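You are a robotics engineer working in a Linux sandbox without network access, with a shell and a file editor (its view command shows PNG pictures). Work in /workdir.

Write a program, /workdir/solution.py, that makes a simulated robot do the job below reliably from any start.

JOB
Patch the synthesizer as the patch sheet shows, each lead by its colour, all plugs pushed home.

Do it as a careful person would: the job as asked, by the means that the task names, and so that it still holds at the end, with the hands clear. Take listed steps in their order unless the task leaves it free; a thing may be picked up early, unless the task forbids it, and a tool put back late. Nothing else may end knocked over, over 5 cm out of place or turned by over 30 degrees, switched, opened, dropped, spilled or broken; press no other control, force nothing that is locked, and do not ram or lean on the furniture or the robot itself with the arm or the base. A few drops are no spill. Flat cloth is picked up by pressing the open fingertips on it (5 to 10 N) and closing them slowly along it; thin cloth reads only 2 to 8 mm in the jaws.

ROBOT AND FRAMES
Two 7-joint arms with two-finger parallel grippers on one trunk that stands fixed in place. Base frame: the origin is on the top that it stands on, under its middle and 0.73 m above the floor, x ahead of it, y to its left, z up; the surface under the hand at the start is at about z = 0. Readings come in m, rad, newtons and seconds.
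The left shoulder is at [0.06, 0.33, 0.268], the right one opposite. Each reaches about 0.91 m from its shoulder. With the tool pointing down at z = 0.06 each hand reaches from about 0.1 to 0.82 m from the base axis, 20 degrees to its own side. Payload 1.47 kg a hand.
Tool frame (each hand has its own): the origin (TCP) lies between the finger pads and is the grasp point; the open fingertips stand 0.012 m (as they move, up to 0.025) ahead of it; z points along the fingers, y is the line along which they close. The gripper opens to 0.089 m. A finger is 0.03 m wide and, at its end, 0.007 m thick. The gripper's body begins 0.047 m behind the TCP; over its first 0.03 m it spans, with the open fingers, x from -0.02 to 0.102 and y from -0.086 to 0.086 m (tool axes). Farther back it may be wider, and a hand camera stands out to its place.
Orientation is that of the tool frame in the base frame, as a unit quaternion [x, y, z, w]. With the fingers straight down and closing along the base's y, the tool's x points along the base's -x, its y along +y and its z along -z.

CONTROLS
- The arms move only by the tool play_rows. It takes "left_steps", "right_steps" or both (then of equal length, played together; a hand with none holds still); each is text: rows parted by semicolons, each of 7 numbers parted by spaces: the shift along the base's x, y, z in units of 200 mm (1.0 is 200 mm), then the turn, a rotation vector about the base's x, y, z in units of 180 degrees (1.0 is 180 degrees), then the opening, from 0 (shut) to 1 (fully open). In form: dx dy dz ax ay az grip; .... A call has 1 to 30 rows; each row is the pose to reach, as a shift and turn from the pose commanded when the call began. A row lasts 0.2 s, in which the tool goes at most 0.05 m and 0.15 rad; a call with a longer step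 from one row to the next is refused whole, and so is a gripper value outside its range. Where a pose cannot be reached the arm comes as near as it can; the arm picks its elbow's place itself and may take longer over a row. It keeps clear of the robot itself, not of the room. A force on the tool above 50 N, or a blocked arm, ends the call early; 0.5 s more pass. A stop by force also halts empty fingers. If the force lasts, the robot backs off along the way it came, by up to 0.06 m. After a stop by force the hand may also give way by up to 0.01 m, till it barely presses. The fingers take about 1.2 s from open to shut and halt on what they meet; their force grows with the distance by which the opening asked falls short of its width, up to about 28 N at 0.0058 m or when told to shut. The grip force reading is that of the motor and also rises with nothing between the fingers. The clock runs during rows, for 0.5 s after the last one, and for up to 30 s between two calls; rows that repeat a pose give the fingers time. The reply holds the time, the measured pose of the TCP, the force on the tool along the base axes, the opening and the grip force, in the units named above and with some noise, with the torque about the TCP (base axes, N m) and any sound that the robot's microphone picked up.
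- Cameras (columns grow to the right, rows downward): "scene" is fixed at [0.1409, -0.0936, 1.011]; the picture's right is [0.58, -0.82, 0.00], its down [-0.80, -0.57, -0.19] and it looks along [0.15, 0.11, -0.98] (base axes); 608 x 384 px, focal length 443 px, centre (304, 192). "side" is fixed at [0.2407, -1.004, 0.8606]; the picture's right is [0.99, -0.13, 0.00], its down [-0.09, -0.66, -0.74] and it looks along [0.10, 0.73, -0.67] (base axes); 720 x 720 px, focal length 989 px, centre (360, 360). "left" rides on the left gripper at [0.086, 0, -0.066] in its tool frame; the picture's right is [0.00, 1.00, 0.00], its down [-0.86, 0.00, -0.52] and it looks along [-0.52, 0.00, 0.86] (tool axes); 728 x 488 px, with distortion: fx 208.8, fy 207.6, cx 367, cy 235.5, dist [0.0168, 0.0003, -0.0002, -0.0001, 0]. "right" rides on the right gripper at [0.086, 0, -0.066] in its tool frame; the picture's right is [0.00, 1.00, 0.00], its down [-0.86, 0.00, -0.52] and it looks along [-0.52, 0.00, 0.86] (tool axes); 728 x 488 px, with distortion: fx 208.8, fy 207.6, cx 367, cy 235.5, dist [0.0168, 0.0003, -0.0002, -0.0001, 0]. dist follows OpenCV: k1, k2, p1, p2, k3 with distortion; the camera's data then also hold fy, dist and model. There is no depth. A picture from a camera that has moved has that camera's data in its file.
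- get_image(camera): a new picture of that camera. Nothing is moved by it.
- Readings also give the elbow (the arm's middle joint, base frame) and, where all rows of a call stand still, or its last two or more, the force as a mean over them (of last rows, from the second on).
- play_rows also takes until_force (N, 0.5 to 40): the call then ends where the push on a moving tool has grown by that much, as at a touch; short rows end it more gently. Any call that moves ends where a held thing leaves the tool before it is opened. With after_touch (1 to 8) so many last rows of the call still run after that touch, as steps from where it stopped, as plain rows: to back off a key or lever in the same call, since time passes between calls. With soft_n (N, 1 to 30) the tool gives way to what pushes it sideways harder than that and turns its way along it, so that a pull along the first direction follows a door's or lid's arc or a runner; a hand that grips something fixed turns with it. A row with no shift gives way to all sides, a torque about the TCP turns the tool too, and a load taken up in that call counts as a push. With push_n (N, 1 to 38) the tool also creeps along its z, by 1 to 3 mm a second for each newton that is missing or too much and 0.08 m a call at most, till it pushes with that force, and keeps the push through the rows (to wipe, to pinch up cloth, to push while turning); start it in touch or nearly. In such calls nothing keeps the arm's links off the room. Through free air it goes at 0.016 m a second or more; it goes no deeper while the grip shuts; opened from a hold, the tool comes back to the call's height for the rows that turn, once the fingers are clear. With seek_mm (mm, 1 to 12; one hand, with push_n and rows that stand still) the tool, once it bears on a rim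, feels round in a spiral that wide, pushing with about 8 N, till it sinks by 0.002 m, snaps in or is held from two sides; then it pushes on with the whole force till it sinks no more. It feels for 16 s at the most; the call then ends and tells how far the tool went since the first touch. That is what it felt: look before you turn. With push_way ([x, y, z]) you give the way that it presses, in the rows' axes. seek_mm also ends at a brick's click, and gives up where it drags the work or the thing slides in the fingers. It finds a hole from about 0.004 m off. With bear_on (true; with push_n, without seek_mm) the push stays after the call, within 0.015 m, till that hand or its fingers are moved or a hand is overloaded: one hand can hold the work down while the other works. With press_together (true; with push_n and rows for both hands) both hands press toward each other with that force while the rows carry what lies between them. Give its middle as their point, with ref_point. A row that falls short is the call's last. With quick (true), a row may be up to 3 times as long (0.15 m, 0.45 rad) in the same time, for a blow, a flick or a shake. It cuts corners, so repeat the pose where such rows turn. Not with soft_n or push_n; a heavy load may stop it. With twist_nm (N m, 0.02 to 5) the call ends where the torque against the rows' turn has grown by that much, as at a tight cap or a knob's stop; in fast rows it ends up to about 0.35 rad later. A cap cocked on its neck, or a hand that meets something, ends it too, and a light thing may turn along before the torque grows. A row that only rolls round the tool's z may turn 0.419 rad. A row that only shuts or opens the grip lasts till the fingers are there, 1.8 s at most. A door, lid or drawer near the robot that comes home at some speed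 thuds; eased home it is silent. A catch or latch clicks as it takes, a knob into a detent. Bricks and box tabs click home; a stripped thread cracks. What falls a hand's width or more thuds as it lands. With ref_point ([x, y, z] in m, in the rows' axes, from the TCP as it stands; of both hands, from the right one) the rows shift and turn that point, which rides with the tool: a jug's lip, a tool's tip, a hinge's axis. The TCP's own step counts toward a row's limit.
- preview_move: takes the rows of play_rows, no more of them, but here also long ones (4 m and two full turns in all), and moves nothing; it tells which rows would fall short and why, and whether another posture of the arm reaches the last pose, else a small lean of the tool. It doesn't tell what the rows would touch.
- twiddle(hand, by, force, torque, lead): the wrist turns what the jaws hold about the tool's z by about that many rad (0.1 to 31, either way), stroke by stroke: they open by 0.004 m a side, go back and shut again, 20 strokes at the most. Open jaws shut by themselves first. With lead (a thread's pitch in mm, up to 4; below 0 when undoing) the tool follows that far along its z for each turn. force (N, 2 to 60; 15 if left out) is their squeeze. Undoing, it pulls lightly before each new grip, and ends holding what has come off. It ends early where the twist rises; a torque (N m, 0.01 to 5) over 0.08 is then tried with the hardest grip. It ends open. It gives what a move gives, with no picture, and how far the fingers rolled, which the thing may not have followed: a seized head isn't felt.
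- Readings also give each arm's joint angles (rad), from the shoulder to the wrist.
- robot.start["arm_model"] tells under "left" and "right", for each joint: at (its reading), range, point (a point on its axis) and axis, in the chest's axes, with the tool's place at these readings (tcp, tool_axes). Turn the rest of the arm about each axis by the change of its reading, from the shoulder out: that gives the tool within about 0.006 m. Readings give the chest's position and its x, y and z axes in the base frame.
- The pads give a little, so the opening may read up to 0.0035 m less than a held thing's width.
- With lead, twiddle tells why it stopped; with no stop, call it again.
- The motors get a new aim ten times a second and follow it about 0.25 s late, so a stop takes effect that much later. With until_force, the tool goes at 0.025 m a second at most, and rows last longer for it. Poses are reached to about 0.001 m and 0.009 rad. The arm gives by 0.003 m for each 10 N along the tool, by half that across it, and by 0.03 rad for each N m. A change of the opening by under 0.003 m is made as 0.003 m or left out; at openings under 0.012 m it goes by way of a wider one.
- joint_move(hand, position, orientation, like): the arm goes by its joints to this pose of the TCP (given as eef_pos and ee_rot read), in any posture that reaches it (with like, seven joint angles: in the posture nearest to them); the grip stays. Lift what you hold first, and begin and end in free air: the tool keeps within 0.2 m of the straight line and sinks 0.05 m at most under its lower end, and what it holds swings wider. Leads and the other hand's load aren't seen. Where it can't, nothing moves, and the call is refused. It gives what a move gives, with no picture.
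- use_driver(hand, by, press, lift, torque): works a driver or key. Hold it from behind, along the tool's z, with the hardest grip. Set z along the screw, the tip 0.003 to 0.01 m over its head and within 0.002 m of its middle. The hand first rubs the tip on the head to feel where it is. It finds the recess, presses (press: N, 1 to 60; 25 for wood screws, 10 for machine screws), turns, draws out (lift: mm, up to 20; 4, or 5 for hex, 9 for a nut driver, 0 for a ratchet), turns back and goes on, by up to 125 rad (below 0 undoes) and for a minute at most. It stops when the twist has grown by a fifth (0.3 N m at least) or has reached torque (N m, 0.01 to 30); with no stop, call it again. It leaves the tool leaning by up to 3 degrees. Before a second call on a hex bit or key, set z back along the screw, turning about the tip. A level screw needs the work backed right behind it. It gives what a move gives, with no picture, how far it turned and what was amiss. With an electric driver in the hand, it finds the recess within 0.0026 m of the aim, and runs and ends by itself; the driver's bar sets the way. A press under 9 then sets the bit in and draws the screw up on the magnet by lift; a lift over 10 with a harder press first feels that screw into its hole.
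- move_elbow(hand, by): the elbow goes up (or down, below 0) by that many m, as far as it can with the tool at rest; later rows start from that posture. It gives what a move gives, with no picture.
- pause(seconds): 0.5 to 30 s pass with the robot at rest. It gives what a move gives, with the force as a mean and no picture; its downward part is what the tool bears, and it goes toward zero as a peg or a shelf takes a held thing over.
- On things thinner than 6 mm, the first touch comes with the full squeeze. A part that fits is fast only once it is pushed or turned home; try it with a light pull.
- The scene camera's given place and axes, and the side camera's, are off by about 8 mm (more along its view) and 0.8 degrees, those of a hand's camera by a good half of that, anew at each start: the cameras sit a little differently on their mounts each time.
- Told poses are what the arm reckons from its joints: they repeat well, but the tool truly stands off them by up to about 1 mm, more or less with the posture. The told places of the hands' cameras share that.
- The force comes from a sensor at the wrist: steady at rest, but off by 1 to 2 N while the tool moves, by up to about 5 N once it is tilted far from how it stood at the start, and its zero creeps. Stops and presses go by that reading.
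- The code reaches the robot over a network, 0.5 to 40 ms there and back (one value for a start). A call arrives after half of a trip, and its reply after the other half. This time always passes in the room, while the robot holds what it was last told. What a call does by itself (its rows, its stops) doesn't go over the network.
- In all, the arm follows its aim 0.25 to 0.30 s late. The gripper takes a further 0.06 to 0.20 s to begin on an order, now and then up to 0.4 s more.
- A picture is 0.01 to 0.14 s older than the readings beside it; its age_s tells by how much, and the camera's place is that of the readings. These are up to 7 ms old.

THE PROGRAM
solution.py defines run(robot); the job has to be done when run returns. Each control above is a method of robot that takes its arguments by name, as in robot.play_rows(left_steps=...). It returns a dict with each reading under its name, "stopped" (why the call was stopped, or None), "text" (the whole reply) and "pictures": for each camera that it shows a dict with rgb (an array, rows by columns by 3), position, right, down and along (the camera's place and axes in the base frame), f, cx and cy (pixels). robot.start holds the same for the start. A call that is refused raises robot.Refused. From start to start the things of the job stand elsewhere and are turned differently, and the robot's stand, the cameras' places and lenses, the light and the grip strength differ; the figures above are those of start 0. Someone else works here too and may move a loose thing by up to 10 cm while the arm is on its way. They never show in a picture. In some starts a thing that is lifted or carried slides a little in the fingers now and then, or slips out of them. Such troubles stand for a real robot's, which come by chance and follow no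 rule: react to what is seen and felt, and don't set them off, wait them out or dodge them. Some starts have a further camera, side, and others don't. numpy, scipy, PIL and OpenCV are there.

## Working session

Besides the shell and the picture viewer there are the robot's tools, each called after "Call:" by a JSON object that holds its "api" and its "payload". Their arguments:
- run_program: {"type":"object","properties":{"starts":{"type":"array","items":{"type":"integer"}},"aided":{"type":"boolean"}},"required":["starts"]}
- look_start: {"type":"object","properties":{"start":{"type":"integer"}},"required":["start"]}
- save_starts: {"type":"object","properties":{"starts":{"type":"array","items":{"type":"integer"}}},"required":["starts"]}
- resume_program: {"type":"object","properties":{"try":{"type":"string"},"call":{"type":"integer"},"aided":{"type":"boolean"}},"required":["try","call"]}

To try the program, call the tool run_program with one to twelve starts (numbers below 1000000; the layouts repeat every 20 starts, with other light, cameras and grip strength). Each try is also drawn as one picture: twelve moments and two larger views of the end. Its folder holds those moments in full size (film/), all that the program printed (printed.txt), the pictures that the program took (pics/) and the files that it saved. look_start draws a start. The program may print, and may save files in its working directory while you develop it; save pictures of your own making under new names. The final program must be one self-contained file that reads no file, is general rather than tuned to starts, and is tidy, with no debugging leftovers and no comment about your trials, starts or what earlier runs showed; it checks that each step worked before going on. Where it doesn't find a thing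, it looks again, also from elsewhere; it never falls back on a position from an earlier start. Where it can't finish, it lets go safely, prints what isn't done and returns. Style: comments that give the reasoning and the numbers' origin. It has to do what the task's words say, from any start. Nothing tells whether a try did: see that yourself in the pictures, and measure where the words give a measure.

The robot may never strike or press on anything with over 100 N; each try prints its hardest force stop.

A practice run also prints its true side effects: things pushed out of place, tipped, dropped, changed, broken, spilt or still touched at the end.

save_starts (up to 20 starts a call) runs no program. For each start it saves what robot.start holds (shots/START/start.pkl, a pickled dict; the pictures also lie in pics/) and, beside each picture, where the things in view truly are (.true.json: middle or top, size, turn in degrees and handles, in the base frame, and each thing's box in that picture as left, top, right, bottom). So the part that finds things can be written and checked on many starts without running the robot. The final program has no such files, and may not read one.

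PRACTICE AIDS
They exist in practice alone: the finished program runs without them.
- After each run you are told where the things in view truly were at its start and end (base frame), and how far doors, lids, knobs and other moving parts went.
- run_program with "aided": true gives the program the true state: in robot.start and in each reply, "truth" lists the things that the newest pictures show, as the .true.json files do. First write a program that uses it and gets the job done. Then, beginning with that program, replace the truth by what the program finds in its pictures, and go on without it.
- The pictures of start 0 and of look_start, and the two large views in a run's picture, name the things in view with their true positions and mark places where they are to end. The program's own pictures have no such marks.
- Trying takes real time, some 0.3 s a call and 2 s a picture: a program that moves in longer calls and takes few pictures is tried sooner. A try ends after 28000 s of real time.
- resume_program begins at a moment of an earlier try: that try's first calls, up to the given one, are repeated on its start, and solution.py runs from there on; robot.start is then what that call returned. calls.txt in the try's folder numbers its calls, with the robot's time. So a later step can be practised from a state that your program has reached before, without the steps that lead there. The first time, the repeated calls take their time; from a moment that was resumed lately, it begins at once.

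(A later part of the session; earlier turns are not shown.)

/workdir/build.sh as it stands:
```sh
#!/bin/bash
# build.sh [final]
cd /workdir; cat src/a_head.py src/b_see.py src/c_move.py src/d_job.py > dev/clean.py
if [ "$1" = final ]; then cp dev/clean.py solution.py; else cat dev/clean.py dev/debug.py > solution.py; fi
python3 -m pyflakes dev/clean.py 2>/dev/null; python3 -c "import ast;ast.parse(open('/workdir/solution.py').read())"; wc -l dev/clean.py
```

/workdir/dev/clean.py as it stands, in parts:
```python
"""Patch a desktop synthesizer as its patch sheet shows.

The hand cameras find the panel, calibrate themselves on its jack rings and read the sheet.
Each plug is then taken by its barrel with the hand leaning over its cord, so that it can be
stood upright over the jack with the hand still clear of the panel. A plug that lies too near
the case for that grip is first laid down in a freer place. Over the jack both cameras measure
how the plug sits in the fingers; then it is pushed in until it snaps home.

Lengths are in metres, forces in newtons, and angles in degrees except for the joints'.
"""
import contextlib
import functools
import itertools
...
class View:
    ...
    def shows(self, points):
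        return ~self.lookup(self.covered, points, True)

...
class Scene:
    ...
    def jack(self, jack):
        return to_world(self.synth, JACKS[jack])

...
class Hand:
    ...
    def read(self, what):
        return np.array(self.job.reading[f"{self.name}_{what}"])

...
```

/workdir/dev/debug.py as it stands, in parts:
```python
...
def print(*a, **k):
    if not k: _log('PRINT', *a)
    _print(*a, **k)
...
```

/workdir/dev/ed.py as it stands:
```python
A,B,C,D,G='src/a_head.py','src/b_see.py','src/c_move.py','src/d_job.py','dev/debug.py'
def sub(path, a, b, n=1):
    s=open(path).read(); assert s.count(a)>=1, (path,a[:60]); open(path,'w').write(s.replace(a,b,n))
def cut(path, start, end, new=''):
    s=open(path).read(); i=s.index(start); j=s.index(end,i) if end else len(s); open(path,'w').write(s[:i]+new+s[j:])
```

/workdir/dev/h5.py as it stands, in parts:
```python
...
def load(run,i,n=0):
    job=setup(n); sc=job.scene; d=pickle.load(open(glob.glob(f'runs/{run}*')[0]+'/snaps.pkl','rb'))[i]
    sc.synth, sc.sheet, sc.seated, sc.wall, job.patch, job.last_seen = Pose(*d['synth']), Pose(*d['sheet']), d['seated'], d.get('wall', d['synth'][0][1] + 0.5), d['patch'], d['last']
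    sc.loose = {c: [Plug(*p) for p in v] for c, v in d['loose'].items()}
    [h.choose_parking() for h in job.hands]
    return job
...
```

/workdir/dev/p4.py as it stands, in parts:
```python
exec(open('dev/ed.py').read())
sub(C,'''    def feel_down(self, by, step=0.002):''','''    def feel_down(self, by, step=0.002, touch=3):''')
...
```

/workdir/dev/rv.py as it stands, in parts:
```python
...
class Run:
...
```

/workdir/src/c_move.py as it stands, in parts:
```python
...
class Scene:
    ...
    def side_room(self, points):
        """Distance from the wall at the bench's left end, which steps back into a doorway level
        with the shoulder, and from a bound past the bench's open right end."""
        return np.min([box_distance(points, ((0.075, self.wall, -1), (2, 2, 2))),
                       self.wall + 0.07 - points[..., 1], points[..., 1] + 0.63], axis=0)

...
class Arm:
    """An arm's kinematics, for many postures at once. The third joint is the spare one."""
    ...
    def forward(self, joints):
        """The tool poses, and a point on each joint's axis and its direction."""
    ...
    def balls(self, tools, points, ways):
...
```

```bash
cd /workdir && cat > /tmp/e1.py <<'E'
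exec(open('dev/ed.py').read())
cut(A,'"""Patch a desktop','import contextlib','''"""Patch a desktop synthesizer as its patch sheet shows.

The hand cameras find the panel, calibrate themselves on its jack rings and read the sheet.
A lead's first plug is taken by its barrel with the hand leaning over the cord, so that it can be
stood upright over its jack. A plug that lies too awkwardly for that, as the second one mostly
does, is taken as it lies; the other hand then holds its pin while the fingers swing in line
with it. The tip feels for the jack, and the plug is pushed until it is heard to snap home.
At the end the cameras check that every plug stands in its jack at the height of home.

Lengths are in metres, forces in newtons, and angles in degrees except for the joints'.
"""
''')
E
python3 /tmp/e1.py && ./build.sh && awk 'length>100' dev/clean.py | wc -l && awk 'length>110 {print FILENAME": "FNR": "length}' src/*.py; ls runs | wc -l; df -h /workdir | tail -1
```

```text
2015 dev/clean.py
34
src/d_job.py: 376: 119
src/d_job.py: 712: 111
26
/dev/vda        252G  3.2G   78G   4% /
```

Call:
{"api": "run_program", "payload": {"starts": [3,6,10,13], "aided": true}}

```text
start 3: the program ran to its end; ended at 1608 s after 860 calls; force stops 0; side effects: none; picture: runs/021_start3/film.png
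truly, at the start (base frame, m): yellow synthesizer lead middle [0.415, -0.181, 0.013]; yellow synthesizer plug middle [0.274, -0.159, 0.017], turned -90.0 degrees; yellow synthesizer plug middle [0.274, -0.203, 0.017], turned -90.0 degrees; green synthesizer lead middle [0.415, 0.344, 0.013]; green synthesizer plug middle [0.274, 0.366, 0.017], turned -90.0 degrees; green synthesizer plug middle [0.274, 0.322, 0.017], turned -90.0 degrees; red synthesizer lead middle [0.415, -0.276, 0.013]; red synthesizer plug middle [0.274, -0.254, 0.017], turned -90.0 degrees; red synthesizer plug middle [0.274, -0.298, 0.017], turned -90.0 degrees; blue synthesizer lead middle [0.415, 0.249, 0.013]; blue synthesizer plug middle [0.274, 0.271, 0.017], turned -90.0 degrees; blue synthesizer plug middle [0.274, 0.227, 0.017], turned -90.0 degrees; desktop synthesizer middle [0.37, 0.034, 0.045], turned -90.0 degrees; synthesizer kit board middle [0.37, 0.034, 0.005], turned -90.0 degrees; patch sheet middle [0.645, 0.027, 0.133], turned -90.0 degrees
truly, at the end (base frame, m): yellow synthesizer lead middle [0.307, 0.02, 0.182]; yellow synthesizer plug middle [0.365, 0.109, 0.076], turned -78.0 degrees; yellow synthesizer plug middle [0.31, -0.091, 0.076], turned -109.0 degrees; green synthesizer lead middle [0.302, -0.047, 0.198]; green synthesizer plug middle [0.365, -0.091, 0.076], turned 92.0 degrees; green synthesizer plug middle [0.31, 0.009, 0.076], turned -160.0 degrees; red synthesizer lead middle [0.39, 0.11, 0.114]; red synthesizer plug middle [0.365, 0.009, 0.076], turned -77.0 degrees; red synthesizer plug middle [0.31, 0.159, 0.076], turned 26.0 degrees; blue synthesizer lead middle [0.301, 0.132, 0.188]; blue synthesizer plug middle [0.31, 0.059, 0.076], turned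 -69.0 degrees; blue synthesizer plug middle [0.365, 0.159, 0.076], turned -102.0 degrees
A cord has tugged at the hand.
A cord has tugged at the hand.
A cord has tugged at the hand.
A cord has tugged at the hand.
A cord has tugged at the hand.
Trouble: the cord is caught.
Trouble: the robot refused a move: it found no way there; nothing moved.
All four leads are patched.

start 6: the program ran to its end; ended at 1558 s after 878 calls; force stops 0; side effects: none; picture: runs/021_start6/film.png
truly, at the start (base frame, m): yellow synthesizer lead middle [0.412, -0.227, 0.013]; yellow synthesizer plug middle [0.272, -0.205, 0.017], turned -90.0 degrees; yellow synthesizer plug middle [0.272, -0.249, 0.017], turned -90.0 degrees; green synthesizer lead middle [0.409, 0.298, 0.013]; green synthesizer plug middle [0.268, 0.32, 0.017], turned -90.0 degrees; green synthesizer plug middle [0.268, 0.276, 0.017], turned -90.0 degrees; red synthesizer lead middle [0.413, -0.321, 0.013]; red synthesizer plug middle [0.272, -0.3, 0.017], turned -90.0 degrees; red synthesizer plug middle [0.273, -0.344, 0.017], turned -90.0 degrees; blue synthesizer lead middle [0.409, 0.204, 0.013]; blue synthesizer plug middle [0.269, 0.225, 0.017], turned -90.0 degrees; blue synthesizer plug middle [0.269, 0.181, 0.017], turned -90.0 degrees; desktop synthesizer middle [0.366, -0.012, 0.045], turned -90.0 degrees; synthesizer kit board middle [0.366, -0.012, 0.005], turned -90.0 degrees; patch sheet middle [0.645, -0.023, 0.133], turned -90.0 degrees
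truly, at the end (base frame, m): yellow synthesizer lead middle [0.354, -0.018, 0.14]; yellow synthesizer plug middle [0.361, 0.063, 0.076], turned -121.0 degrees; yellow synthesizer plug middle [0.308, -0.137, 0.076], turned -121.0 degrees; green synthesizer lead middle [0.288, -0.1, 0.189]; green synthesizer plug middle [0.307, -0.037, 0.076], turned -145.0 degrees; green synthesizer plug middle [0.362, -0.137, 0.076], turned -112.0 degrees; red synthesizer lead middle [0.393, 0.061, 0.116]; red synthesizer plug middle [0.362, -0.037, 0.076], turned -82.0 degrees; red synthesizer plug middle [0.306, 0.113, 0.076], turned 4.0 degrees; blue synthesizer lead middle [0.397, 0.04, 0.117]; blue synthesizer plug middle [0.306, 0.013, 0.076], turned -93.0 degrees; blue synthesizer plug middle [0.361, 0.113, 0.076], turned 0.0 degrees
Looking for the green lead: the left arm was stopped: stopped (left hand): the arm was blocked; the commanded pose is now the measured one.
Looking for the green lead: the left arm was stopped: stopped (left hand): the arm was blocked; the commanded pose is now the measured one.
Looking for the green lead: the left arm was stopped: stopped (left hand): the arm was blocked; the commanded pose is now the measured one.
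Looking for the green lead: the left arm was stopped: stopped (left hand): the arm was blocked; the commanded pose is now the measured one.
Trouble: no loose green plug is to be seen.
Looking for the green lead: the left arm was stopped: stopped (left hand): the arm was blocked; the commanded pose is now the measured one.
Looking for the green lead: the left arm was stopped: stopped (left hand): the arm was blocked; the commanded pose is now the measured one.
Looking for the green lead: the left arm was stopped: stopped (left hand): the arm was blocked; the commanded pose is now the measured one.
The left hand is held back on its way up.
Looking for the green lead: the robot refused a move: it found no way there; nothing moved.
A cord has tugged at the hand.
All four leads are patched.

start 10: the program ran to its end; ended at 1800 s after 978 calls; force stops 0; side effects: none; picture: runs/021_start10/film.png
truly, at the start (base frame, m): yellow synthesizer lead middle [0.364, -0.238, 0.013]; yellow synthesizer plug middle [0.224, -0.216, 0.017], turned -90.0 degrees; yellow synthesizer plug middle [0.224, -0.26, 0.017], turned -90.0 degrees; green synthesizer lead middle [0.364, 0.287, 0.013]; green synthesizer plug middle [0.223, 0.309, 0.017], turned -90.0 degrees; green synthesizer plug middle [0.223, 0.265, 0.017], turned -90.0 degrees; red synthesizer lead middle [0.364, -0.333, 0.013]; red synthesizer plug middle [0.224, -0.311, 0.017], turned -90.0 degrees; red synthesizer plug middle [0.224, -0.355, 0.017], turned -90.0 degrees; blue synthesizer lead middle [0.364, 0.192, 0.013]; blue synthesizer plug middle [0.223, 0.214, 0.017], turned -90.0 degrees; blue synthesizer plug middle [0.223, 0.17, 0.017], turned -90.0 degrees; desktop synthesizer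 middle [0.32, -0.023, 0.045], turned -90.0 degrees; synthesizer kit board middle [0.32, -0.023, 0.005], turned -90.0 degrees; patch sheet middle [0.595, -0.023, 0.133], turned -90.0 degrees
truly, at the end (base frame, m): yellow synthesizer lead middle [0.315, -0.024, 0.116]; yellow synthesizer plug middle [0.315, 0.053, 0.076], turned -112.0 degrees; yellow synthesizer plug middle [0.26, -0.148, 0.076], turned -120.0 degrees; green synthesizer lead middle [0.243, -0.115, 0.098]; green synthesizer plug middle [0.315, -0.148, 0.076], turned -30.0 degrees; green synthesizer plug middle [0.26, -0.048, 0.076], turned -84.0 degrees; red synthesizer lead middle [0.341, 0.055, 0.13]; red synthesizer plug middle [0.315, -0.048, 0.076], turned -78.0 degrees; red synthesizer plug middle [0.26, 0.102, 0.076], turned 10.0 degrees; blue synthesizer lead middle [0.316, 0.035, 0.104]; blue synthesizer plug middle [0.315, 0.102, 0.076], turned -164.0 degrees; blue synthesizer plug middle [0.26, 0.002, 0.076], turned -115.0 degrees
Trouble: the left arm was stopped: stopped in row 9 (left hand): the arm was blocked (forearm on something outside); the commanded pose is now the measured one.
The left hand is held back on its way up.
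The left hand is held back on its way up.
The right hand is held back on its way up.
The right hand is held back on its way up.
The right hand is held back on its way up.
The right hand is held back on its way up.
The right hand is held back on its way up.
The right hand is held back on its way up.
The right hand is held back on its way up.
All four leads are patched.

start 13: the program ran to its end; ended at 1908 s after 1058 calls; force stops 0; side effects: none; picture: runs/021_start13/film.png
truly, at the start (base frame, m): yellow synthesizer lead middle [0.414, -0.238, 0.013]; yellow synthesizer plug middle [0.274, -0.216, 0.017], turned -90.0 degrees; yellow synthesizer plug middle [0.274, -0.26, 0.017], turned -90.0 degrees; green synthesizer lead middle [0.414, 0.287, 0.013]; green synthesizer plug middle [0.273, 0.309, 0.017], turned -90.0 degrees; green synthesizer plug middle [0.273, 0.265, 0.017], turned -90.0 degrees; red synthesizer lead middle [0.414, -0.333, 0.013]; red synthesizer plug middle [0.274, -0.311, 0.017], turned -90.0 degrees; red synthesizer plug middle [0.274, -0.355, 0.017], turned -90.0 degrees; blue synthesizer lead middle [0.414, 0.192, 0.013]; blue synthesizer plug middle [0.273, 0.214, 0.017], turned -90.0 degrees; blue synthesizer plug middle [0.273, 0.17, 0.017], turned -90.0 degrees; desktop synthesizer middle [0.37, -0.023, 0.045], turned -90.0 degrees; synthesizer kit board middle [0.37, -0.023, 0.005], turned -90.0 degrees; patch sheet middle [0.645, -0.023, 0.133], turned -90.0 degrees
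truly, at the end (base frame, m): yellow synthesizer lead middle [0.358, -0.026, 0.127]; yellow synthesizer plug middle [0.365, 0.052, 0.076], turned -45.0 degrees; yellow synthesizer plug middle [0.31, -0.148, 0.076], turned -119.0 degrees; green synthesizer lead middle [0.317, -0.165, 0.109]; green synthesizer plug middle [0.365, -0.148, 0.076], turned -164.0 degrees; green synthesizer plug middle [0.31, -0.048, 0.076], turned -109.0 degrees; red synthesizer lead middle [0.395, 0.047, 0.108]; red synthesizer plug middle [0.365, -0.048, 0.076], turned -87.0 degrees; red synthesizer plug middle [0.31, 0.102, 0.076], turned 15.0 degrees; blue synthesizer lead middle [0.399, 0.037, 0.107]; blue synthesizer plug middle [0.31, 0.002, 0.076], turned -89.0 degrees; blue synthesizer plug middle [0.365, 0.102, 0.076], turned 0.0 degrees
Trouble: the yellow plug does not go in.
Not done: the plug in the OUT jack 2 is not home.
```

```bash
cd /workdir && ./sm 021 && ./pk 021 | cut -c1-170
```

```text
== 021_start10
0@75 red SYNTH MOVED 15 [-0.0022 -0.0004  0.    ] 0.0005841 d-r SYNTH MOVED 20 [0.0035 0.0007 0.    ] -0.003630481 OUT3 s ssnap 
1@176 red SYNTH MOVED 22 [-0.0018 -0.001   0.    ] 0.0040390 g-r regrip IN0 s x push_home snap 
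2@380 green g-r regrip IN3 s ssnap 
3@562 green g-l regrip the left forearm leant on something, up to 46 N t639 the arm was blocked (forearm on something outside) "Trouble: the left arm was stopped: stopped in row 9 (left hand): the arm was blocked (forearm on somethi" lay_down "The left hand is held back on its way up." "The left hand is held back on its way up." 
4@708 green g-r regrip OUT5 s ssnap 
5@885 blue d-r OUT0 s ssnap "The right hand is held back on its way up." "The right hand is held back on its way up." "The right hand is held back on its way up." "The right hand is held back on its way up." "The right hand is held back on its way up." "The right hand is held back on its way up." "The right hand is held back on its way up." 
6@1072 blue g-r draw_out 
7@1156 blue g-l regrip IN2 s ssnap 
8@1338 yellow d-r IN5 s ssnap 
9@1460 yellow g-l draw_out 
10@1546 yellow g-r regrip OUT1 s x push_home snap inspect "All four leads are patched." END 
== 021_start13
0@67 red d-r OUT3 s x push_home snap 
1@184 red g-r regrip IN0 s x push_home snap 
2@364 green d-l IN3 s ssnap 
3@488 green g-l regrip OUT5 s x push_home snap 
4@698 blue d-l IN2 s x push_home snap 
5@839 blue g-l regrip OUT0 s x push_home snap 
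6@1030 yellow d-r IN5 s s push_home snap 
7@1147 yellow g-l draw_out 
8@1219 yellow g-l regrip OUT1 s "Trouble: the yellow plug does not go in." lay_down 
9@1438 yellow g-r regrip OUT1 s ssnap inspect push_home inspect push_home inspect push_home inspect "Not done: the plug in the OUT jack 2 is not home." END 
== 021_start3
0@80 red d-r OUT3 s x push_home snap 
1@201 red g-r regrip IN0 s x push_home snap 
2@390 green d-l IN3 s ssnap 
3@533 green g-l regrip OUT5 s ssnap 
4@727 blue d-l IN2 s ssnap 
5@847 blue g-r regrip "A cord has tugged at the hand." "A cord has tugged at the hand." "A cord has tugged at the hand." "A cord has tugged at the hand." "A cord has tugged at the hand." "Trouble: the cord is caught." lay_down 
6@974 blue g-l regrip OUT0 s ssnap 
7@1160 yellow d-r IN5 s ssnap 
8@1276 yellow g-r draw_out REFUSED "Trouble: the robot refused a move: it found no way there; nothing moved." lay_down 
9@1381 yellow g-r regrip OUT1 s x push_home snap inspect "All four leads are patched." END 
== 021_start6
0@75 red d-r OUT3 s ssnap 
1@169 red g-r regrip IN0 s x push_home snap 
2@370 green the left forearm leant on something, up to 140 N t402 the arm was blocked "Looking for the green lead: the left arm was stopped: stopped (left hand): the arm was blocked; the comm" the left forearm leant on something, up to 18 N t403 the arm was blocked "Looking for the green lead: the left arm was stopped: stopped (left hand): the arm was blocked; the comm" the left forearm leant on something, up to 46 N t404 the arm was blocked "Looking for the green lead: the left arm was stopped: stopped (left hand): the arm was blocked; the comm" the left forearm leant on something, up to 40 N t408 the arm was blocked "Looking for the green lead: the left arm was stopped: stopped (left hand): the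 arm was blocked; the comm" "Trouble: no loose green plug is to be seen." 
3@459 green the left forearm leant on something, up to 169 N t483 the arm was blocked "Looking for the green lead: the left arm was stopped: stopped (left hand): the arm was blocked; the comm" the left forearm leant on something, up to 31 N t484 the arm was blocked "Looking for the green lead: the left arm was stopped: stopped (left hand): the arm was blocked; the comm" the left forearm leant on something, up to 46 N t485 the arm was blocked "Looking for the green lead: the left arm was stopped: stopped (left hand): the arm was blocked; the comm" d-l OUT5 s x push_home snap "The left hand is held back on its way up." 
4@654 green REFUSED "Looking for the green lead: the robot refused a move: it found no way there; nothing moved." g-l regrip SYNTH MOVED 54 [0.0024 0.0012 0.    ] 0.0006204294 IN3 s ssnap 
5@837 blue SYNTH MOVED 56 [-0.0033 -0.0012  0.    ] -0.000301 d-l IN2 s ssnap 
6@965 blue g-l regrip "A cord has tugged at the hand." OUT0 s x push_home snap 
7@1161 yellow d-r IN5 s ssnap 
8@1260 yellow g-l draw_out 
9@1325 yellow g-l regrip OUT1 s x push_home snap inspect "All four leads are patched." END 
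== 021_start10
0 ('OUT', 3) True 1 ['d8.5 e[0, 0, -2] t2 y-84']
1 ('IN', 0) True 1 ['d8.1 e[0, -2, -2] t2 y21']
2 ('IN', 3) True 1 ['d7.9 e[0, 0, -4] t0 y-81']
4 ('OUT', 5) True 1 ['d7.6 e[0, 0, -4] t0 y-35']
5 ('OUT', 0) True 1 ['d8.0 e[-1, 0, -3] t2 y-170']
7 ('IN', 2) True 1 ['d8.6 e[-1, -1, -2] t2 y-118']
8 ('IN', 5) True 1 ['d8.4 e[0, 0, -2] t1 y-121']
10 ('OUT', 1) True 1 ['d7.5 e[0, -3, -3] t1 y-110']
== 021_start13
0 ('OUT', 3) True 1 ['d8.4 e[-1, 0, -3] t1 y-100']
1 ('IN', 0) True 1 ['d7.4 e[1, -1, -3] t1 y19']
2 ('IN', 3) True 1 ['d8.2 e[1, -1, -2] t0 y-104']
3 ('OUT', 5) True 1 ['d8.1 e[1, -2, -2] t2 y-163']
4 ('IN', 2) True 1 ['d8.1 e[0, -1, -3] t0 y-100']
5 ('OUT', 0) True 1 ['d7.0 e[3, -1, -3] t2 y0']
6 ('IN', 5) True 1 ['d7.9 e[-1, 0, -3] t1 y-120']
8 ('OUT', 1) True 1 ['d6.3 e[1, 1, -7] t1 y-122']
9 ('OUT', 1) True 1 ['d9.0 e[0, 0, -1] t1 y-54']
== 021_start3
0 ('OUT', 3) True 1 ['d8.6 e[0, -1, -2] t1 y-85']
1 ('IN', 0) True 1 ['d8.6 e[0, 0, -2] t0 y31']
2 ('IN', 3) True 1 ['d8.3 e[0, -1, -2] t0 y-159']
3 ('OUT', 5) True 1 ['d8.6 e[0, 0, -2] t1 y91']
4 ('IN', 2) True 1 ['d8.3 e[0, 0, -2] t0 y-74']
6 ('OUT', 0) True 1 ['d8.6 e[1, 1, -2] t0 y-104']
7 ('IN', 5) True 1 ['d8.7 e[0, 0, -2] t1 y-110']
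9 ('OUT', 1) True 1 ['d8.3 e[0, 0, -2] t0 y-78']
== 021_start6
0 ('OUT', 3) True 1 ['d9.0 e[0, 1, -2] t0 y-89']
1 ('IN', 0) True 1 ['d9.0 e[0, -1, -2] t0 y11']
3 ('OUT', 5) True 1 ['d8.9 e[0, 0, -1] t0 y-114']
4 ('IN', 3) True 1 ['d8.1 e[0, -1, -1] t3 y-147']
5 ('IN', 2) True 1 ['d8.5 e[1, -1, -2] t2 y-101']
6 ('OUT', 0) True 1 ['d7.5 e[1, -1, -4] t0 y2']
7 ('IN', 5) True 1 ['d8.4 e[0, 0, -2] t2 y-121']
9 ('OUT', 1) True 1 ['d8.8 e[1, 1, -1] t1 y-119']
```

```bash
cd /workdir && ./sg 021_start6 2 . 260 | head -50; echo; ./sg 021_start10 3 . 240 | grep -B8 -A6 "NOTE" | head -40
```

```text
SNAP 2 clock 370.6
plug_in green
joint r #177 t372 [0.3091, 0.0294, 0.3305] q [ 0.98 -0.27 0.03 2.07 -0.1 1.19 1.89] F [0.2, -0.2, -0.1] w 0.0356 
joint r #178 t374 [0.3124, -0.0182, 0.3414] q [ 0.91 -0.5 0.06 2.28 -0.18 1.07 0.97] dq0.04 F [0.0, -0.4, -0.1] w 0.0356 
joint r #179 t376 [0.3095, -0.0604, 0.3417] q [ 0.92 -0.73 0.03 2.5 -0.28 0.95 0.07] F [-0.2, -0.4, -0.2] w 0.0356 
joint r #180 t377 [0.3069, -0.0795, 0.3365] q [ 0.92 -0.86 0.01 2.62 -0.34 0.89 -0.42] F [-0.1, -0.6, -0.3] w 0.0356 
view 27 right [ 0.276 -0.012 0.417]
find_loose green
joint r #181 t379 [0.4466, -0.1495, 0.4481] q [ 0.49 -0.66 -0. 2.3 -0.18 0.8 -1.31] F [-0.2, -0.5, -0.4] w 0.0356 
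joint r #182 t381 [0.5536, -0.3074, 0.5597] q [ 0.08 -0.47 -0.02 1.98 -0.04 0.71 -2.19] F [-0.6, -0.7, -0.5] w 0.0356 
joint r #183 t382 [0.5608, -0.3289, 0.5719] q [-0.01 -0.45 0.01 1.95 0.01 0.7 -2.31] F [-0.5, -0.5, -0.4] w 0.0356 
joint l #184 t384 [0.3411, 0.3389, 0.2178] q [ 0.01 -0.67 -0.04 2.65 -0.02 1.16 -2.63] dq0.04 F [-0.1, -0.2, -0.2] w 0.03 
view 28 left [0.264 0.292 0.284]
joint l #185 t386 [0.3414, 0.3393, 0.31] q [-0.04 -0.69 0. 2.4 0. 1.43 -2.65] F [-0.3, -0.1, -0.2] w 0.03 
joint l #186 t388 [0.3053, 0.3454, 0.2923] q [-0.12 -0.8 -0.04 2.51 0.09 1.46 -1.78] F [-0.3, 0.1, -0.4] w 0.03 
joint l #187 t390 [0.2745, 0.3403, 0.2743] q [-0.15 -0.92 -0.12 2.62 0.15 1.49 -0.88] F [0.2, 0.0, -0.1] w 0.03 
joint l #188 t392 [0.2495, 0.3273, 0.2576] q [-0.21 -1.03 -0.17 2.73 0.23 1.53 -0. ] F [-0.2, -0.1, -0.1] w 0.03 
joint l #189 t393 [0.2309, 0.3069, 0.244] q [-0.28 -1.15 -0.22 2.84 0.32 1.57 0.87] F [-0.2, 0.0, -0.1] w 0.03 
joint l #190 t395 [0.2199, 0.2817, 0.2319] q [-0.33 -1.26 -0.28 2.95 0.39 1.6 1.76] F [0.0, 0.0, -0.3] w 0.03 
joint l #191 t396 [0.2172, 0.2736, 0.2291] q [-0.33 -1.3 -0.31 2.99 0.4 1.6 2.06] F [-0.1, 0.0, -0.2] w 0.03 
view 29 left [0.14 0.355 0.235]
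joint l #192 t398 [0.217, 0.2739, 0.2977] q [-0.79 -1.18 -0. 2.75 0.63 1.95 1.81] F [-0.1, -0.1, -0.3] w 0.03 
joint l #193 t399 [0.2169, 0.2742, 0.3208] q [-0.78 -1.15 -0.01 2.68 0.63 1.99 1.84] F [-0.1, 0.1, -0.4] w 0.03 
NOTE t402 ['the left forearm leant on something, up to 140 N', 'stops so far: 1', 'stopped (left hand): the arm was blocked; the commanded pose is now the measured one']
joint l #194 t402 [0.2347, 0.3136, 0.3028] q [-0.62 -0.93 0.01 2.58 0.46 1.84 2.02] dq0.61 F [-0.1, 0.0, -0.3] w 0.03 ['the left forearm leant on something, up to 140 N', 'stops so far: 1', 'stopped (left hand): the arm was blocked; the commanded pose is now t
PRINT Looking for the green lead: the left arm was stopped: stopped (left hand): the arm was blocked; the commanded pose is now the measured one.
NOTE t403 ['the left forearm leant on something, up to 18 N', 'stops so far: 2', 'stopped (left hand): the arm was blocked; the commanded pose is now the measured one']
joint l #195 t403 [0.2348, 0.3135, 0.313] q [-0.62 -0.93 0.01 2.55 0.46 1.86 2.03] F [-0.1, 0.0, -0.4] w 0.03 ['the left forearm leant on something, up to 18 N', 'stops so far: 2', 'stopped (left hand): the arm was blocked; the commanded pose is now the measur
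PRINT Looking for the green lead: the left arm was stopped: stopped (left hand): the arm was blocked; the commanded pose is now the measured one.
NOTE t404 ['the left forearm leant on something, up to 46 N', 'stops so far: 3', 'stopped (left hand): the arm was blocked; the commanded pose is now the measured one']
joint l #196 t404 [0.2407, 0.3135, 0.3149] q [-0.61 -0.91 0.02 2.54 0.46 1.85 2.04] dq0.85 F [-0.2, -0.1, -0.5] w 0.03 ['the left forearm leant on something, up to 46 N', 'stops so far: 3', 'stopped (left hand): the arm was blocked; the commanded pose is now t
PRINT Looking for the green lead: the left arm was stopped: stopped (left hand): the arm was blocked; the commanded pose is now the measured one.
joint l #197 t406 [0.1833, 0.2078, 0.3701] q [-0.51 -1.39 -0.23 2.79 0.82 2. 1.08] dq0.59 F [0.0, 0.1, -0.3] w 0.03 ['the left forearm leant on something, up to 6 N', 'stops so far: 3']
NOTE t408 ['the left forearm leant on something, up to 40 N', 'stops so far: 4', 'stopped (left hand): the arm was blocked; the commanded pose is now the measured one']
joint l #198 t408 [0.2527, 0.2536, 0.3984] q [-0.02 -1.36 -0.26 2.67 0.54 1.47 0.64] dq0.08 F [-0.2, -0.2, -0.3] w 0.03 ['the left forearm leant on something, up to 40 N', 'stops so far: 4', 'stopped (left hand): the arm was blocked; the commanded pose is now 
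PRINT Looking for the green lead: the left arm was stopped: stopped (left hand): the arm was blocked; the commanded pose is now the measured one.
joint l #199 t410 [0.3381, 0.31, 0.4449] q [-0.01 -1.08 -0.19 2.45 0.37 1.24 -0.24] F [-0.4, 0.0, -0.2] w 0.03 ['stops so far: 4']
joint l #200 t412 [0.43, 0.3419, 0.5008] q [ 0.01 -0.81 -0.12 2.23 0.2 1.01 -1.11] F [-0.4, -0.1, -0.4] w 0.03 ['stops so far: 4']
joint l #201 t414 [0.5273, 0.339, 0.5563] q [ 0. -0.54 -0.03 2.02 0.05 0.78 -2. ] F [-0.2, 0.0, -0.4] w 0.03 ['stops so far: 4']
joint l #202 t415 [0.5607, 0.3309, 0.572] q [-0. -0.45 0. 1.95 0. 0.7 -2.31] F [-0.3, -0.2, -0.3] w 0.03 ['stops so far: 4']
joint r #203 t416 [0.3849, -0.0927, 0.3114] q [ 0.48 -0.26 0. 2.09 0.27 1.33 -1.68] F [0.8, -0.1, -0.4] w 0.0356 ['stops so far: 4']
view 30 right [ 0.355 -0.033 0.398]
joint r #204 t419 [0.38, 0.0387, 0.3276] q [ 0.92 0.38 0.05 1.24 -0.19 1.89 -0.77] dq0.05 F [0.9, -0.1, -0.2] w 0.0356 ['stops so far: 4']
joint r #205 t420 [0.3668, 0.0679, 0.3261] q [ 1.03 0.53 0.04 1.04 -0.29 2.02 -0.57] dq0.04 F [1.0, 0.1, -0.1] w 0.0356 ['stops so far: 4']
view 31 right [0.37 0.176 0.342]
joint r #206 t422 [0.5393, -0.0843, 0.4298] q [ 0.57 0.04 -0.04 1.49 -0.14 1.36 -1.43] dq0.06 F [0.3, -0.1, -0.1] w 0.0356 ['stops so far: 4']
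joint r #207 t424 [0.56, -0.3301, 0.573] q [-0.01 -0.45 0.01 1.95 0.02 0.7 -2.31] F [-0.4, -0.4, -0.3] w 0.0356 ['stops so far: 4']
joint r #208 t427 [0.5881, -0.1305, 0.366] q [ 0.27 0.06 0.09 1.66 -0. 1.12 -1.43] dq0.09 F [0.2, -0.3, -0.1] w 0.0356 ['stops so far: 4']
joint r #209 t428 [0.5458, -0.0498, 0.2743] q [ 0.49 0.29 0.04 1.54 -0.01 1.31 -1.04] dq0.04 F [0.6, -0.1, -0.8] w 0.0356 ['stops so far: 4']
view 32 right [0.549 0.036 0.341]

TRUTH [('g', [0.345, 0.202, 0.031], -167.0, 58), ('g', [0.26, -0.048, 0.076], -81.0, 0)]
regrip green
play_ r #291 t617 [0.5604, -0.3301, 0.5721] q [-0.01 -0.45 0.01 1.95 0.01 0.7 -2.31] F [-0.2, -1.1, -0.9] w 0.0399 
play_ l #292 t623 [0.3496, 0.1979, 0.1445] q [-0.13 -0.5 0.25 2.83 0.94 0.9 1.44] F [0.1, 0.2, -1.4] w 0.0147 3.5 
joint l #293 t624 [0.3492, 0.1977, 0.1444] q [ 0.13 -0.49 0.01 2.85 0.83 0.81 1.52] F [0.2, 0.3, -1.3] w 0.0147 
play_ l #294 t629 [0.3494, 0.1978, 0.2443] q [ 0.05 -0.7 0.02 2.7 0.66 1.1 1.75] F [0.1, 0.3, -1.2] w 0.0145 3.5 
play_ l #295 t633 [0.3476, 0.1874, 0.3227] q [ 0.07 -0.7 -0.03 2.5 0.63 1.32 1.78] F [0.2, 0.6, -1.3] w 0.0145 3.5 
play_ l #296 t636 [0.3377, 0.1418, 0.3288] q [ 0.22 -0.57 -0.14 2.46 0.78 1.4 1.4 ] F [-0.1, 0.7, -1.6] w 0.0147 3.5 
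NOTE t639 ['the left forearm leant on something, up to 46 N', 
play_ l #297 t639 [0.329, 0.1005, 0.341] q [ 0.25 -0.41 -0.12 2.36 0.91 1.54 1.07] F [0.4, 0.7, -1.7] w 0.0147 3.5 ['the left forearm leant on something, up to 46 N', 
<- regrip TROUBLE the left arm was stopped: stopped in row 9 (left hand): the arm was blocked (forearm on something outside); the commanded pose is now the measured one 
<- plug_in TROUBLE the left arm was stopped: stopped in row 9 (left hand): the arm was blocked (forearm on something outside); the commanded pose is now the measured one 
PRINT Trouble: the left arm was stopped: stopped in row 9 (left hand): the arm was blocked (forearm on something outside); the commanded pose is now the measured one.
let_go green
let_go green
```

```bash
cd /workdir && cat dev/h5.py; cat dev/h18.py; cat dev/rv.py; ls runs/021_start6 runs/021_start6/film
```

```text
exec(open('dev/t3.py').read().split("if __name__")[0])
import glob
def load(run,i,n=0):
    job=setup(n); sc=job.scene; d=pickle.load(open(glob.glob(f'runs/{run}*')[0]+'/snaps.pkl','rb'))[i]
    sc.synth, sc.sheet, sc.seated, sc.wall, job.patch, job.last_seen = Pose(*d['synth']), Pose(*d['sheet']), d['seated'], d.get('wall', d['synth'][0][1] + 0.5), d['patch'], d['last']
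    sc.loose = {c: [Plug(*p) for p in v] for c, v in d['loose'].items()}
    [h.choose_parking() for h in job.hands]
    return job
def put(h,q,w=None):
    T=h.arm.forward(np.array(q,float))[0]; r=h.job.reading; r[h.name+'_joint angles']=np.array(q,float); r[h.name+'_eef_pos']=T.at[0]; r[h.name+'_ee_rot']=Rotation.from_matrix(T.axes[0]).as_quat()
    if w: r[h.name+'_gripper_width']=w
if __name__=='__main__':
    job=load('010',6); h=job.left; sc=job.scene; sc.loose['green']=[]
    put(job.right,Hand.PARKED); put(h,[0.38,-0.51,0.63,2.5,-0.52,0.58,1.74],0.015); h.held=Plug(np.array([0,0,0.0195]),Z)
    place=sc.jack(('OUT',5)); yaws=np.arange(-180,180,10)
    tools = stack([upright(h.held, place + (COLLAR - TIP) * Z, yaw) for yaw in yaws])
    q,c=h.best_postures(tools,Hand.PARKED[None]); room=sc.hand_room(tools,0.027)
    for y,a,b,r in zip(yaws,q,c,room):
        p,k=carry_route(h,h.pose,h.joints,upright(h.held,place+HOVER*Z,y),h.held,OVER_CORDS); print(y,a.round(2),b.round(2),r.round(3),k)
exec(open('dev/h5.py').read().split("if __name__=='__main__':\n    job=load")[0])
job=load('020_start12',2,12); sc=job.scene; h=job.left; v=job.right
put(v,v.parked,0.04); put(h,[-0.12,-0.5,0,2.66,0.99,1.36,2.64],0.015); h.held=Plug(np.array([-0.0103,0,0.0211]),unit(np.array([0.5,0,0.87])))
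leash=Leash(np.array([0.226,0.36,0.017]),0.285)
M=plan_meetings(h,leash)
for tool,waiting,choice in M[:24:2]:
    q,c=h.best_postures(stack([tool])); put(h,q[0])
    on_pin = compose(h.pose, vice_poses(h.held)[choice])
    closing, cost = v.route(blend(v.arm.tool_at(waiting), on_pin), waiting)
    swing = blend(h.pose, compose(h.pose, along_plug(h.held)), h.held.centre)
    r=h.route(swing, h.joints, closing[-1:]); r0=h.route(swing, h.joints)
    print(tool.at.round(2),q[0].round(1),'closing %.1f swing %.1f %.1f'%(cost,r[1],r0[1]),v.way_to(waiting,60) is not None, v.margins(closing[-1:]).round(1), gripper_distances(v.arm.forward(waiting)[0],0.04,to_world(h.pose,h.outline)).min().round(3), sc.cord_room(carry_points(v.arm.forward(waiting)[0],v.outline)).min().round(3))
import pickle,json,time,sys,glob,os
exec(open('/workdir/dev/clean.py').read())
np.set_printoptions(precision=4,suppress=True,linewidth=200)
class Run:
    def __init__(s,name):
        s.dir=glob.glob(f'/workdir/runs/{name}*')[0]; s.V=pickle.load(open(s.dir+'/views.pkl','rb'))
    def view(s,i):
        d=s.V[i]; cam=Camera(); cam.mount=d['mount']; cam.gains=d['gains']
        pic={**d['picture'],'rgb':cv2.imdecode(d['picture']['rgb'],1)}
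        v=View(pic,cam,[(Pose(*p),w) for p,w in d['grippers']]); v.synth=d['synth'] and Pose(*d['synth']); v.seated=d['seated']; v.index=i; v.hand=d['hand']; return v
def crop(v,centre,half=0.06,size=480,plugs=(),colour=None,gain=1.4,cover=False):
    uv,d=v.project(centre); r=half*208/d; k=size/(2*r)
    u,w=np.meshgrid(uv[0]+(np.arange(size)-size/2)/k,uv[1]+(np.arange(size)-size/2)/k); u=u.astype(np.float32); w=w.astype(np.float32)
    src=v.rgb*gain if colour is None else np.dstack([v.mask(colour)*255]*2+[v.covered*120.]).astype(np.float32)
    im=np.clip(cv2.remap(src,u,w,cv2.INTER_CUBIC),0,255).astype(np.uint8)
    rays=v.rays(np.c_[u.ravel(),w.ravel()].astype(float))
    for p,c in zip(plugs,((255,0,255),(0,255,255),(255,255,255))):
        o=plug_outline(v.at,rays,p.centre[None],p.axis[None])[0].reshape(size,size)
        cs,_=cv2.findContours((o<0).astype(np.uint8),cv2.RETR_LIST,cv2.CHAIN_APPROX_NONE); cv2.drawContours(im,cs,-1,c,1)
        t=(v.project(p.centre+TIP*p.axis)[0]-uv)*k+size/2; cv2.circle(im,tuple(int(a) for a in t),3,c,1)
    return im
def show(ims,n=3,name='z'):
    ims=list(ims)
    while len(ims)%n: ims.append(ims[0]*0)
    cv2.imwrite(f'/workdir/mine/{name}.png',np.vstack([np.hstack(ims[i:i+n]) for i in range(0,len(ims),n)])[...,::-1])
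def full(r,idx,n=2,gain=1.2,name='z',scale=1):
    ims=[]
    for i in idx:
        im=np.clip(r.view(i).rgb*gain,0,255).astype(np.uint8)
        if scale!=1: im=cv2.resize(im,None,fx=scale,fy=scale,interpolation=cv2.INTER_AREA)
        cv2.putText(im,str(i),(5,20),0,0.6,(255,255,0),2); ims.append(im)
    show(ims,n,name)
runs/021_start6:
calls.txt
film
film.png
log.txt
pics
printed.txt
snaps.pkl
solution.py
views.pkl

runs/021_start6/film:
00_0s.png
01_45s.png
02_89s.png
03_149s.png
04_235s.png
05_367s.png
06_567s.png
07_704s.png
08_870s.png
09_1071s.png
10_1330s.png
11_1558s.png
```

```bash
cd /workdir && cat dev/t3.py | head -40; cat > /tmp/a.py <<'E'
exec(open('dev/h5.py').read().split("if __name__=='__main__':\n    job=load")[0])
for run,n,qs in (('021_start6',6,[[-0.62,-0.93,0.01,2.58,0.46,1.84,2.02],[-0.02,-1.36,-0.26,2.67,0.54,1.47,0.64]]),('021_start10',10,[[0.25,-0.41,-0.12,2.36,0.91,1.54,1.07]])):
    job=load(run,2,n); h=job.left; print(run, job.scene.wall)
    for q in qs:
        st=h.arm.forward(np.array(q)); b=h.arm.balls(*st)[0]; print(q); print(np.c_[b,Arm.RADII,job.scene.side_room(b)-Arm.RADII][:11].round(3))
E
python3 /tmp/a.py; grep -n "leant" runs/021_start6/log.txt | grep -v NOTE | cut -c1-170
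```

```text
import pickle,json,time,sys
exec(open('dev/clean.py').read())
np.set_printoptions(precision=3,suppress=True,linewidth=200)
class Fake:
    class Refused(Exception): pass
    def __init__(s,n): s.start=pickle.load(open(f'shots/{n}/start.pkl','rb'))
def setup(n):
    job=Job(Fake(n)); T=json.load(open(f'shots/{n}/pics/000_scene.true.json'))['things']; d={t['name']:t for t in T}
    sy=d['desktop synthesizer']; sc=job.scene
    sc.synth=Pose(np.array(sy['centre'][:2]+[0]),turn(Z,sy['yaw']+90)); sh=d['patch sheet']; sc.sheet=Pose(np.array([sh['centre'][0]-0.095,sh['centre'][1],0]),np.eye(3))
    sc.wall=sc.synth.at[1]+0.5
    for h in job.hands: h.choose_parking()
    for c,ys in dict(green=(.332,.288),blue=(.237,.193),yellow=(-.193,-.237),red=(-.288,-.332)).items():
        sc.loose[c]=[Plug(to_world(sc.synth,(-0.0875,y,0.0165)),sc.synth.axes@-X) for y in ys]
    job.reading=dict(job.reading)
    for h in job.hands: job.reading[h.name+'_joint angles']=h.parked; job.reading[h.name+'_gripper_width']=0.03
    return job
def gs(g): return g and 'y%.3f open %.3f cost %.2f held %s %s q %s z %s'%(g.plug.centre[1],g.opening,g.cost,g.held.centre,g.held.axis,g.joints.round(2),g.tool.axes[:,2])
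if __name__=='__main__':
  for n in map(int,sys.argv[1:]):
    job=setup(n); sc=job.scene; print('start',n,sc.synth.at,job.left.arm.forward(Hand.PARKED)[0],job.left.costs(Hand.PARKED[None]))
    for c,jack in (('blue',('OUT',0)),('yellow',('IN',5)),('red',('OUT',3)),('green',('IN',3))):
        for p in sc.loose[c]:
            t=time.time(); h=job.hand_for(p.centre); g=plan_final_grip(h,p,jack); print(c,'%.1fs'%(time.time()-t),gs(g))
            if g: print('     ',[(a,round(b,2)) for a,b in np.array(find_headings(h,g.held,jack)[:5]).tolist()])
        if c in('blue','yellow'):
            sc.loose[c]=[min(sc.loose[c],key=lambda p:abs(p.centre[1]-sc.synth.at[1]))]; sc.seated[jack]=c
            t=time.time(); r=job.plan_shift(sc.loose[c],c,jack); print('  shift %.1fs'%(time.time()-t),r and (gs(r[0]),to_frame(sc.synth,r[1].centre),r[1].axis)); sc.loose[c]=[]
021_start6 0.49350000000000044
[-0.62, -0.93, 0.01, 2.58, 0.46, 1.84, 2.02]
[[-0.023  0.271  0.377  0.06   0.183]
 [-0.105  0.212  0.485  0.06   0.275]
 [-0.143  0.265  0.486  0.055  0.244]
 [-0.068  0.158  0.485  0.055  0.309]
 [-0.062  0.303  0.557  0.055  0.18 ]
 [-0.033  0.262  0.556  0.055  0.2  ]
 [ 0.024  0.302  0.551  0.05   0.148]
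 [ 0.073  0.337  0.546  0.05   0.107]
 [ 0.122  0.371  0.541  0.05   0.072]
 [ 0.179  0.411  0.536  0.065  0.017]
 [ 0.242  0.431  0.489  0.05   0.012]]
[-0.02, -1.36, -0.26, 2.67, 0.54, 1.47, 0.64]
[[-0.078  0.334  0.324  0.06   0.161]
 [-0.216  0.338  0.379  0.06   0.165]
 [-0.221  0.401  0.363  0.055  0.108]
 [-0.212  0.275  0.395  0.055  0.233]
 [-0.162  0.415  0.459  0.055  0.094]
 [-0.158  0.367  0.472  0.055  0.142]
 [-0.091  0.376  0.489  0.05   0.137]
 [-0.033  0.384  0.503  0.05   0.104]
 [ 0.025  0.393  0.518  0.05   0.063]
 [ 0.092  0.402  0.535  0.065  0.026]
 [ 0.172  0.4    0.541  0.05   0.044]]
021_start10 0.4755000000000004
[0.25, -0.41, -0.12, 2.36, 0.91, 1.54, 1.07]
[[ 0.027  0.342  0.413  0.06   0.082]
 [-0.005  0.353  0.557  0.06   0.086]
 [ 0.004  0.418  0.554  0.055  0.037]
 [-0.014  0.289  0.561  0.055  0.152]
 [ 0.106  0.39   0.596  0.055  0.031]
 [ 0.099  0.341  0.599  0.055  0.08 ]
 [ 0.163  0.33   0.572  0.05   0.095]
 [ 0.218  0.321  0.55   0.05   0.104]
 [ 0.273  0.313  0.528  0.05   0.113]
 [ 0.338  0.302  0.502  0.065  0.108]
 [ 0.4    0.272  0.46   0.05   0.153]]
315:[ 279]     joint l #194 t402 [0.2347, 0.3136, 0.3028] q [-0.62 -0.93  0.01  2.58  0.46  1.84  2.02] dq0.61 F [-0.1, 0.0, -0.3] w 0.03  ['the left forearm leant on som
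318:[ 279]     joint l #195 t403 [0.2348, 0.3135, 0.313] q [-0.62 -0.93  0.01  2.55  0.46  1.86  2.03] dq0.02 F [-0.1, 0.0, -0.4] w 0.03  ['the left forearm leant on some
321:[ 280]     joint l #196 t404 [0.2407, 0.3135, 0.3149] q [-0.61 -0.91  0.02  2.54  0.46  1.85  2.04] dq0.85 F [-0.2, -0.1, -0.5] w 0.03  ['the left forearm leant on so
323:[ 281]     joint l #197 t406 [0.1833, 0.2078, 0.3701] q [-0.51 -1.39 -0.23  2.79  0.82  2.    1.08] dq0.59 F [0.0, 0.1, -0.3] w 0.03  ['the left forearm leant on some
325:[ 282]     joint l #198 t408 [0.2527, 0.2536, 0.3984] q [-0.02 -1.36 -0.26  2.67  0.54  1.47  0.64] dq0.08 F [-0.2, -0.2, -0.3] w 0.03  ['the left forearm leant on so
396:[ 323]     joint l #242 t483 [0.2363, 0.3171, 0.3018] q [-0.6  -0.92  0.01  2.57  0.44  1.83  2.04] dq0.60 F [-0.6, -0.3, -0.6] w 0.03  ['the left forearm leant on so
398:[ 324]     joint l #243 t484 [0.236, 0.3164, 0.3199] q [-0.6  -0.91  0.01  2.52  0.44  1.87  2.06] dq0.02 F [-0.4, -0.1, -0.7] w 0.03  ['the left forearm leant on som
400:[ 324]     joint l #244 t484 [0.2398, 0.3164, 0.3188] q [-0.6  -0.9   0.02  2.52  0.44  1.86  2.06] dq0.52 F [-0.7, -0.3, -0.5] w 0.03  ['the left forearm leant on so
403:[ 325]     joint l #245 t485 [0.2432, 0.3166, 0.32] q [-0.59 -0.89  0.02  2.51  0.44  1.85  2.06] dq0.83 F [-0.8, -0.2, -0.5] w 0.03  ['the left forearm leant on some
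405:[ 326]     joint l #246 t487 [0.2767, 0.2557, 0.3456] q [ 0.04 -0.82 -0.19  2.44  0.42  1.66  1.5 ] dq0.03 F [-0.7, 0.0, -0.4] w 0.03  ['the left forearm leant on som
```

View /workdir/runs/021_start6/film.png

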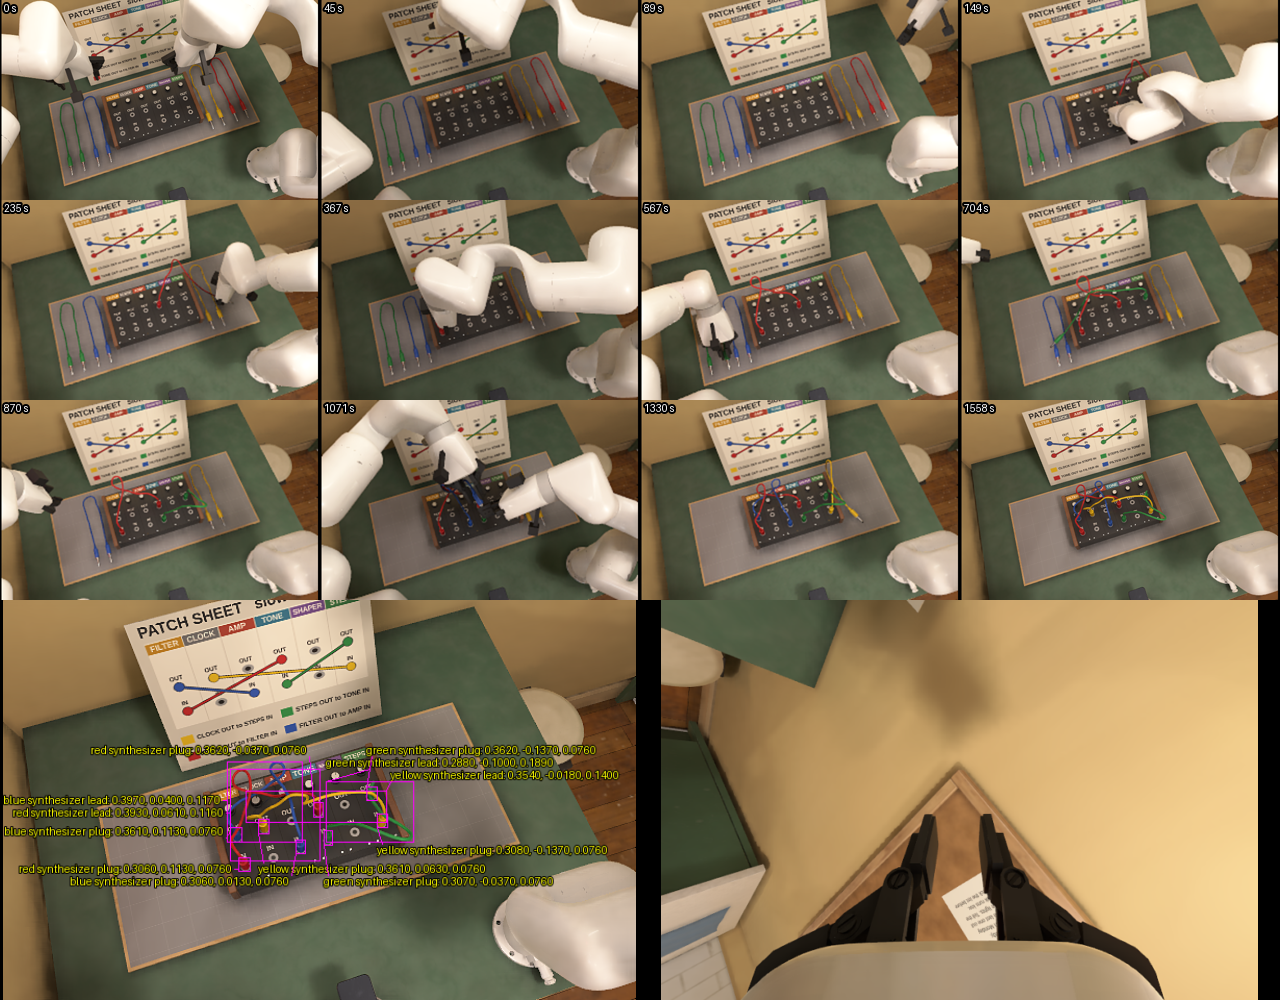

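```bash
cd /workdir && ls shots/6/pics shots/10/pics; for n in $(seq 0 19); do ls shots/$n/pics | grep -c "side.png" | tr '\n' ' '; done; echo; cat > /tmp/a.py <<'E'
exec(open('dev/rv.py').read())
import itertools
# views that show the wall near (0.12, wall, 0.55)
for run,wall in (('021_start6',0.4935),('021_start10',0.4755)):
    r=Run(run); out=[]
    for i in range(len(r.V)):
        p=r.V[i]['picture']; at=np.array(p['position']); A=np.column_stack([p[k] for k in ('right','down','along')])
        l=(np.array([0.12,wall,0.55])-at)@A
        if l[2]>0: out.append((round(np.hypot(l[0],l[1])/l[2],2),i,np.round(l[:2]/l[2],2).tolist()))
    print(run,sorted(out)[:8])
E
python3 /tmp/a.py
```

```text
shots/10/pics:
000_left.json
000_left.png
000_left.true.json
000_right.json
000_right.png
000_right.true.json
000_scene.json
000_scene.png
000_scene.true.json
000_side.json
000_side.png
000_side.true.json

shots/6/pics:
000_left.json
000_left.png
000_left.true.json
000_right.json
000_right.png
000_right.true.json
000_scene.json
000_scene.png
000_scene.true.json
000_side.json
000_side.png
000_side.true.json
1 1 1 1 1 1 1 1 1 1 1 1 1 1 1 1 1 1 1 1 
021_start6 [(np.float64(1.39), 14, [1.33, 0.39]), (np.float64(1.49), 21, [1.44, 0.38]), (np.float64(1.53), 11, [1.48, 0.41]), (np.float64(1.6), 83, [1.55, 0.41]), (np.float64(1.63), 36, [1.58, 0.39]), (np.float64(1.96), 42, [1.74, 0.9]), (np.float64(2.66), 16, [2.65, 0.25]), (np.float64(3.6), 23, [3.6, -0.24])]
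021_start10 [(np.float64(1.39), 23, [1.33, 0.42]), (np.float64(1.43), 13, [1.36, 0.44]), (np.float64(1.45), 68, [1.38, 0.46]), (np.float64(1.45), 75, [1.38, 0.45]), (np.float64(1.46), 80, [1.39, 0.45]), (np.float64(1.49), 42, [1.44, 0.4]), (np.float64(1.65), 51, [1.46, 0.75]), (np.float64(1.8), 16, [1.71, 0.56])]
```

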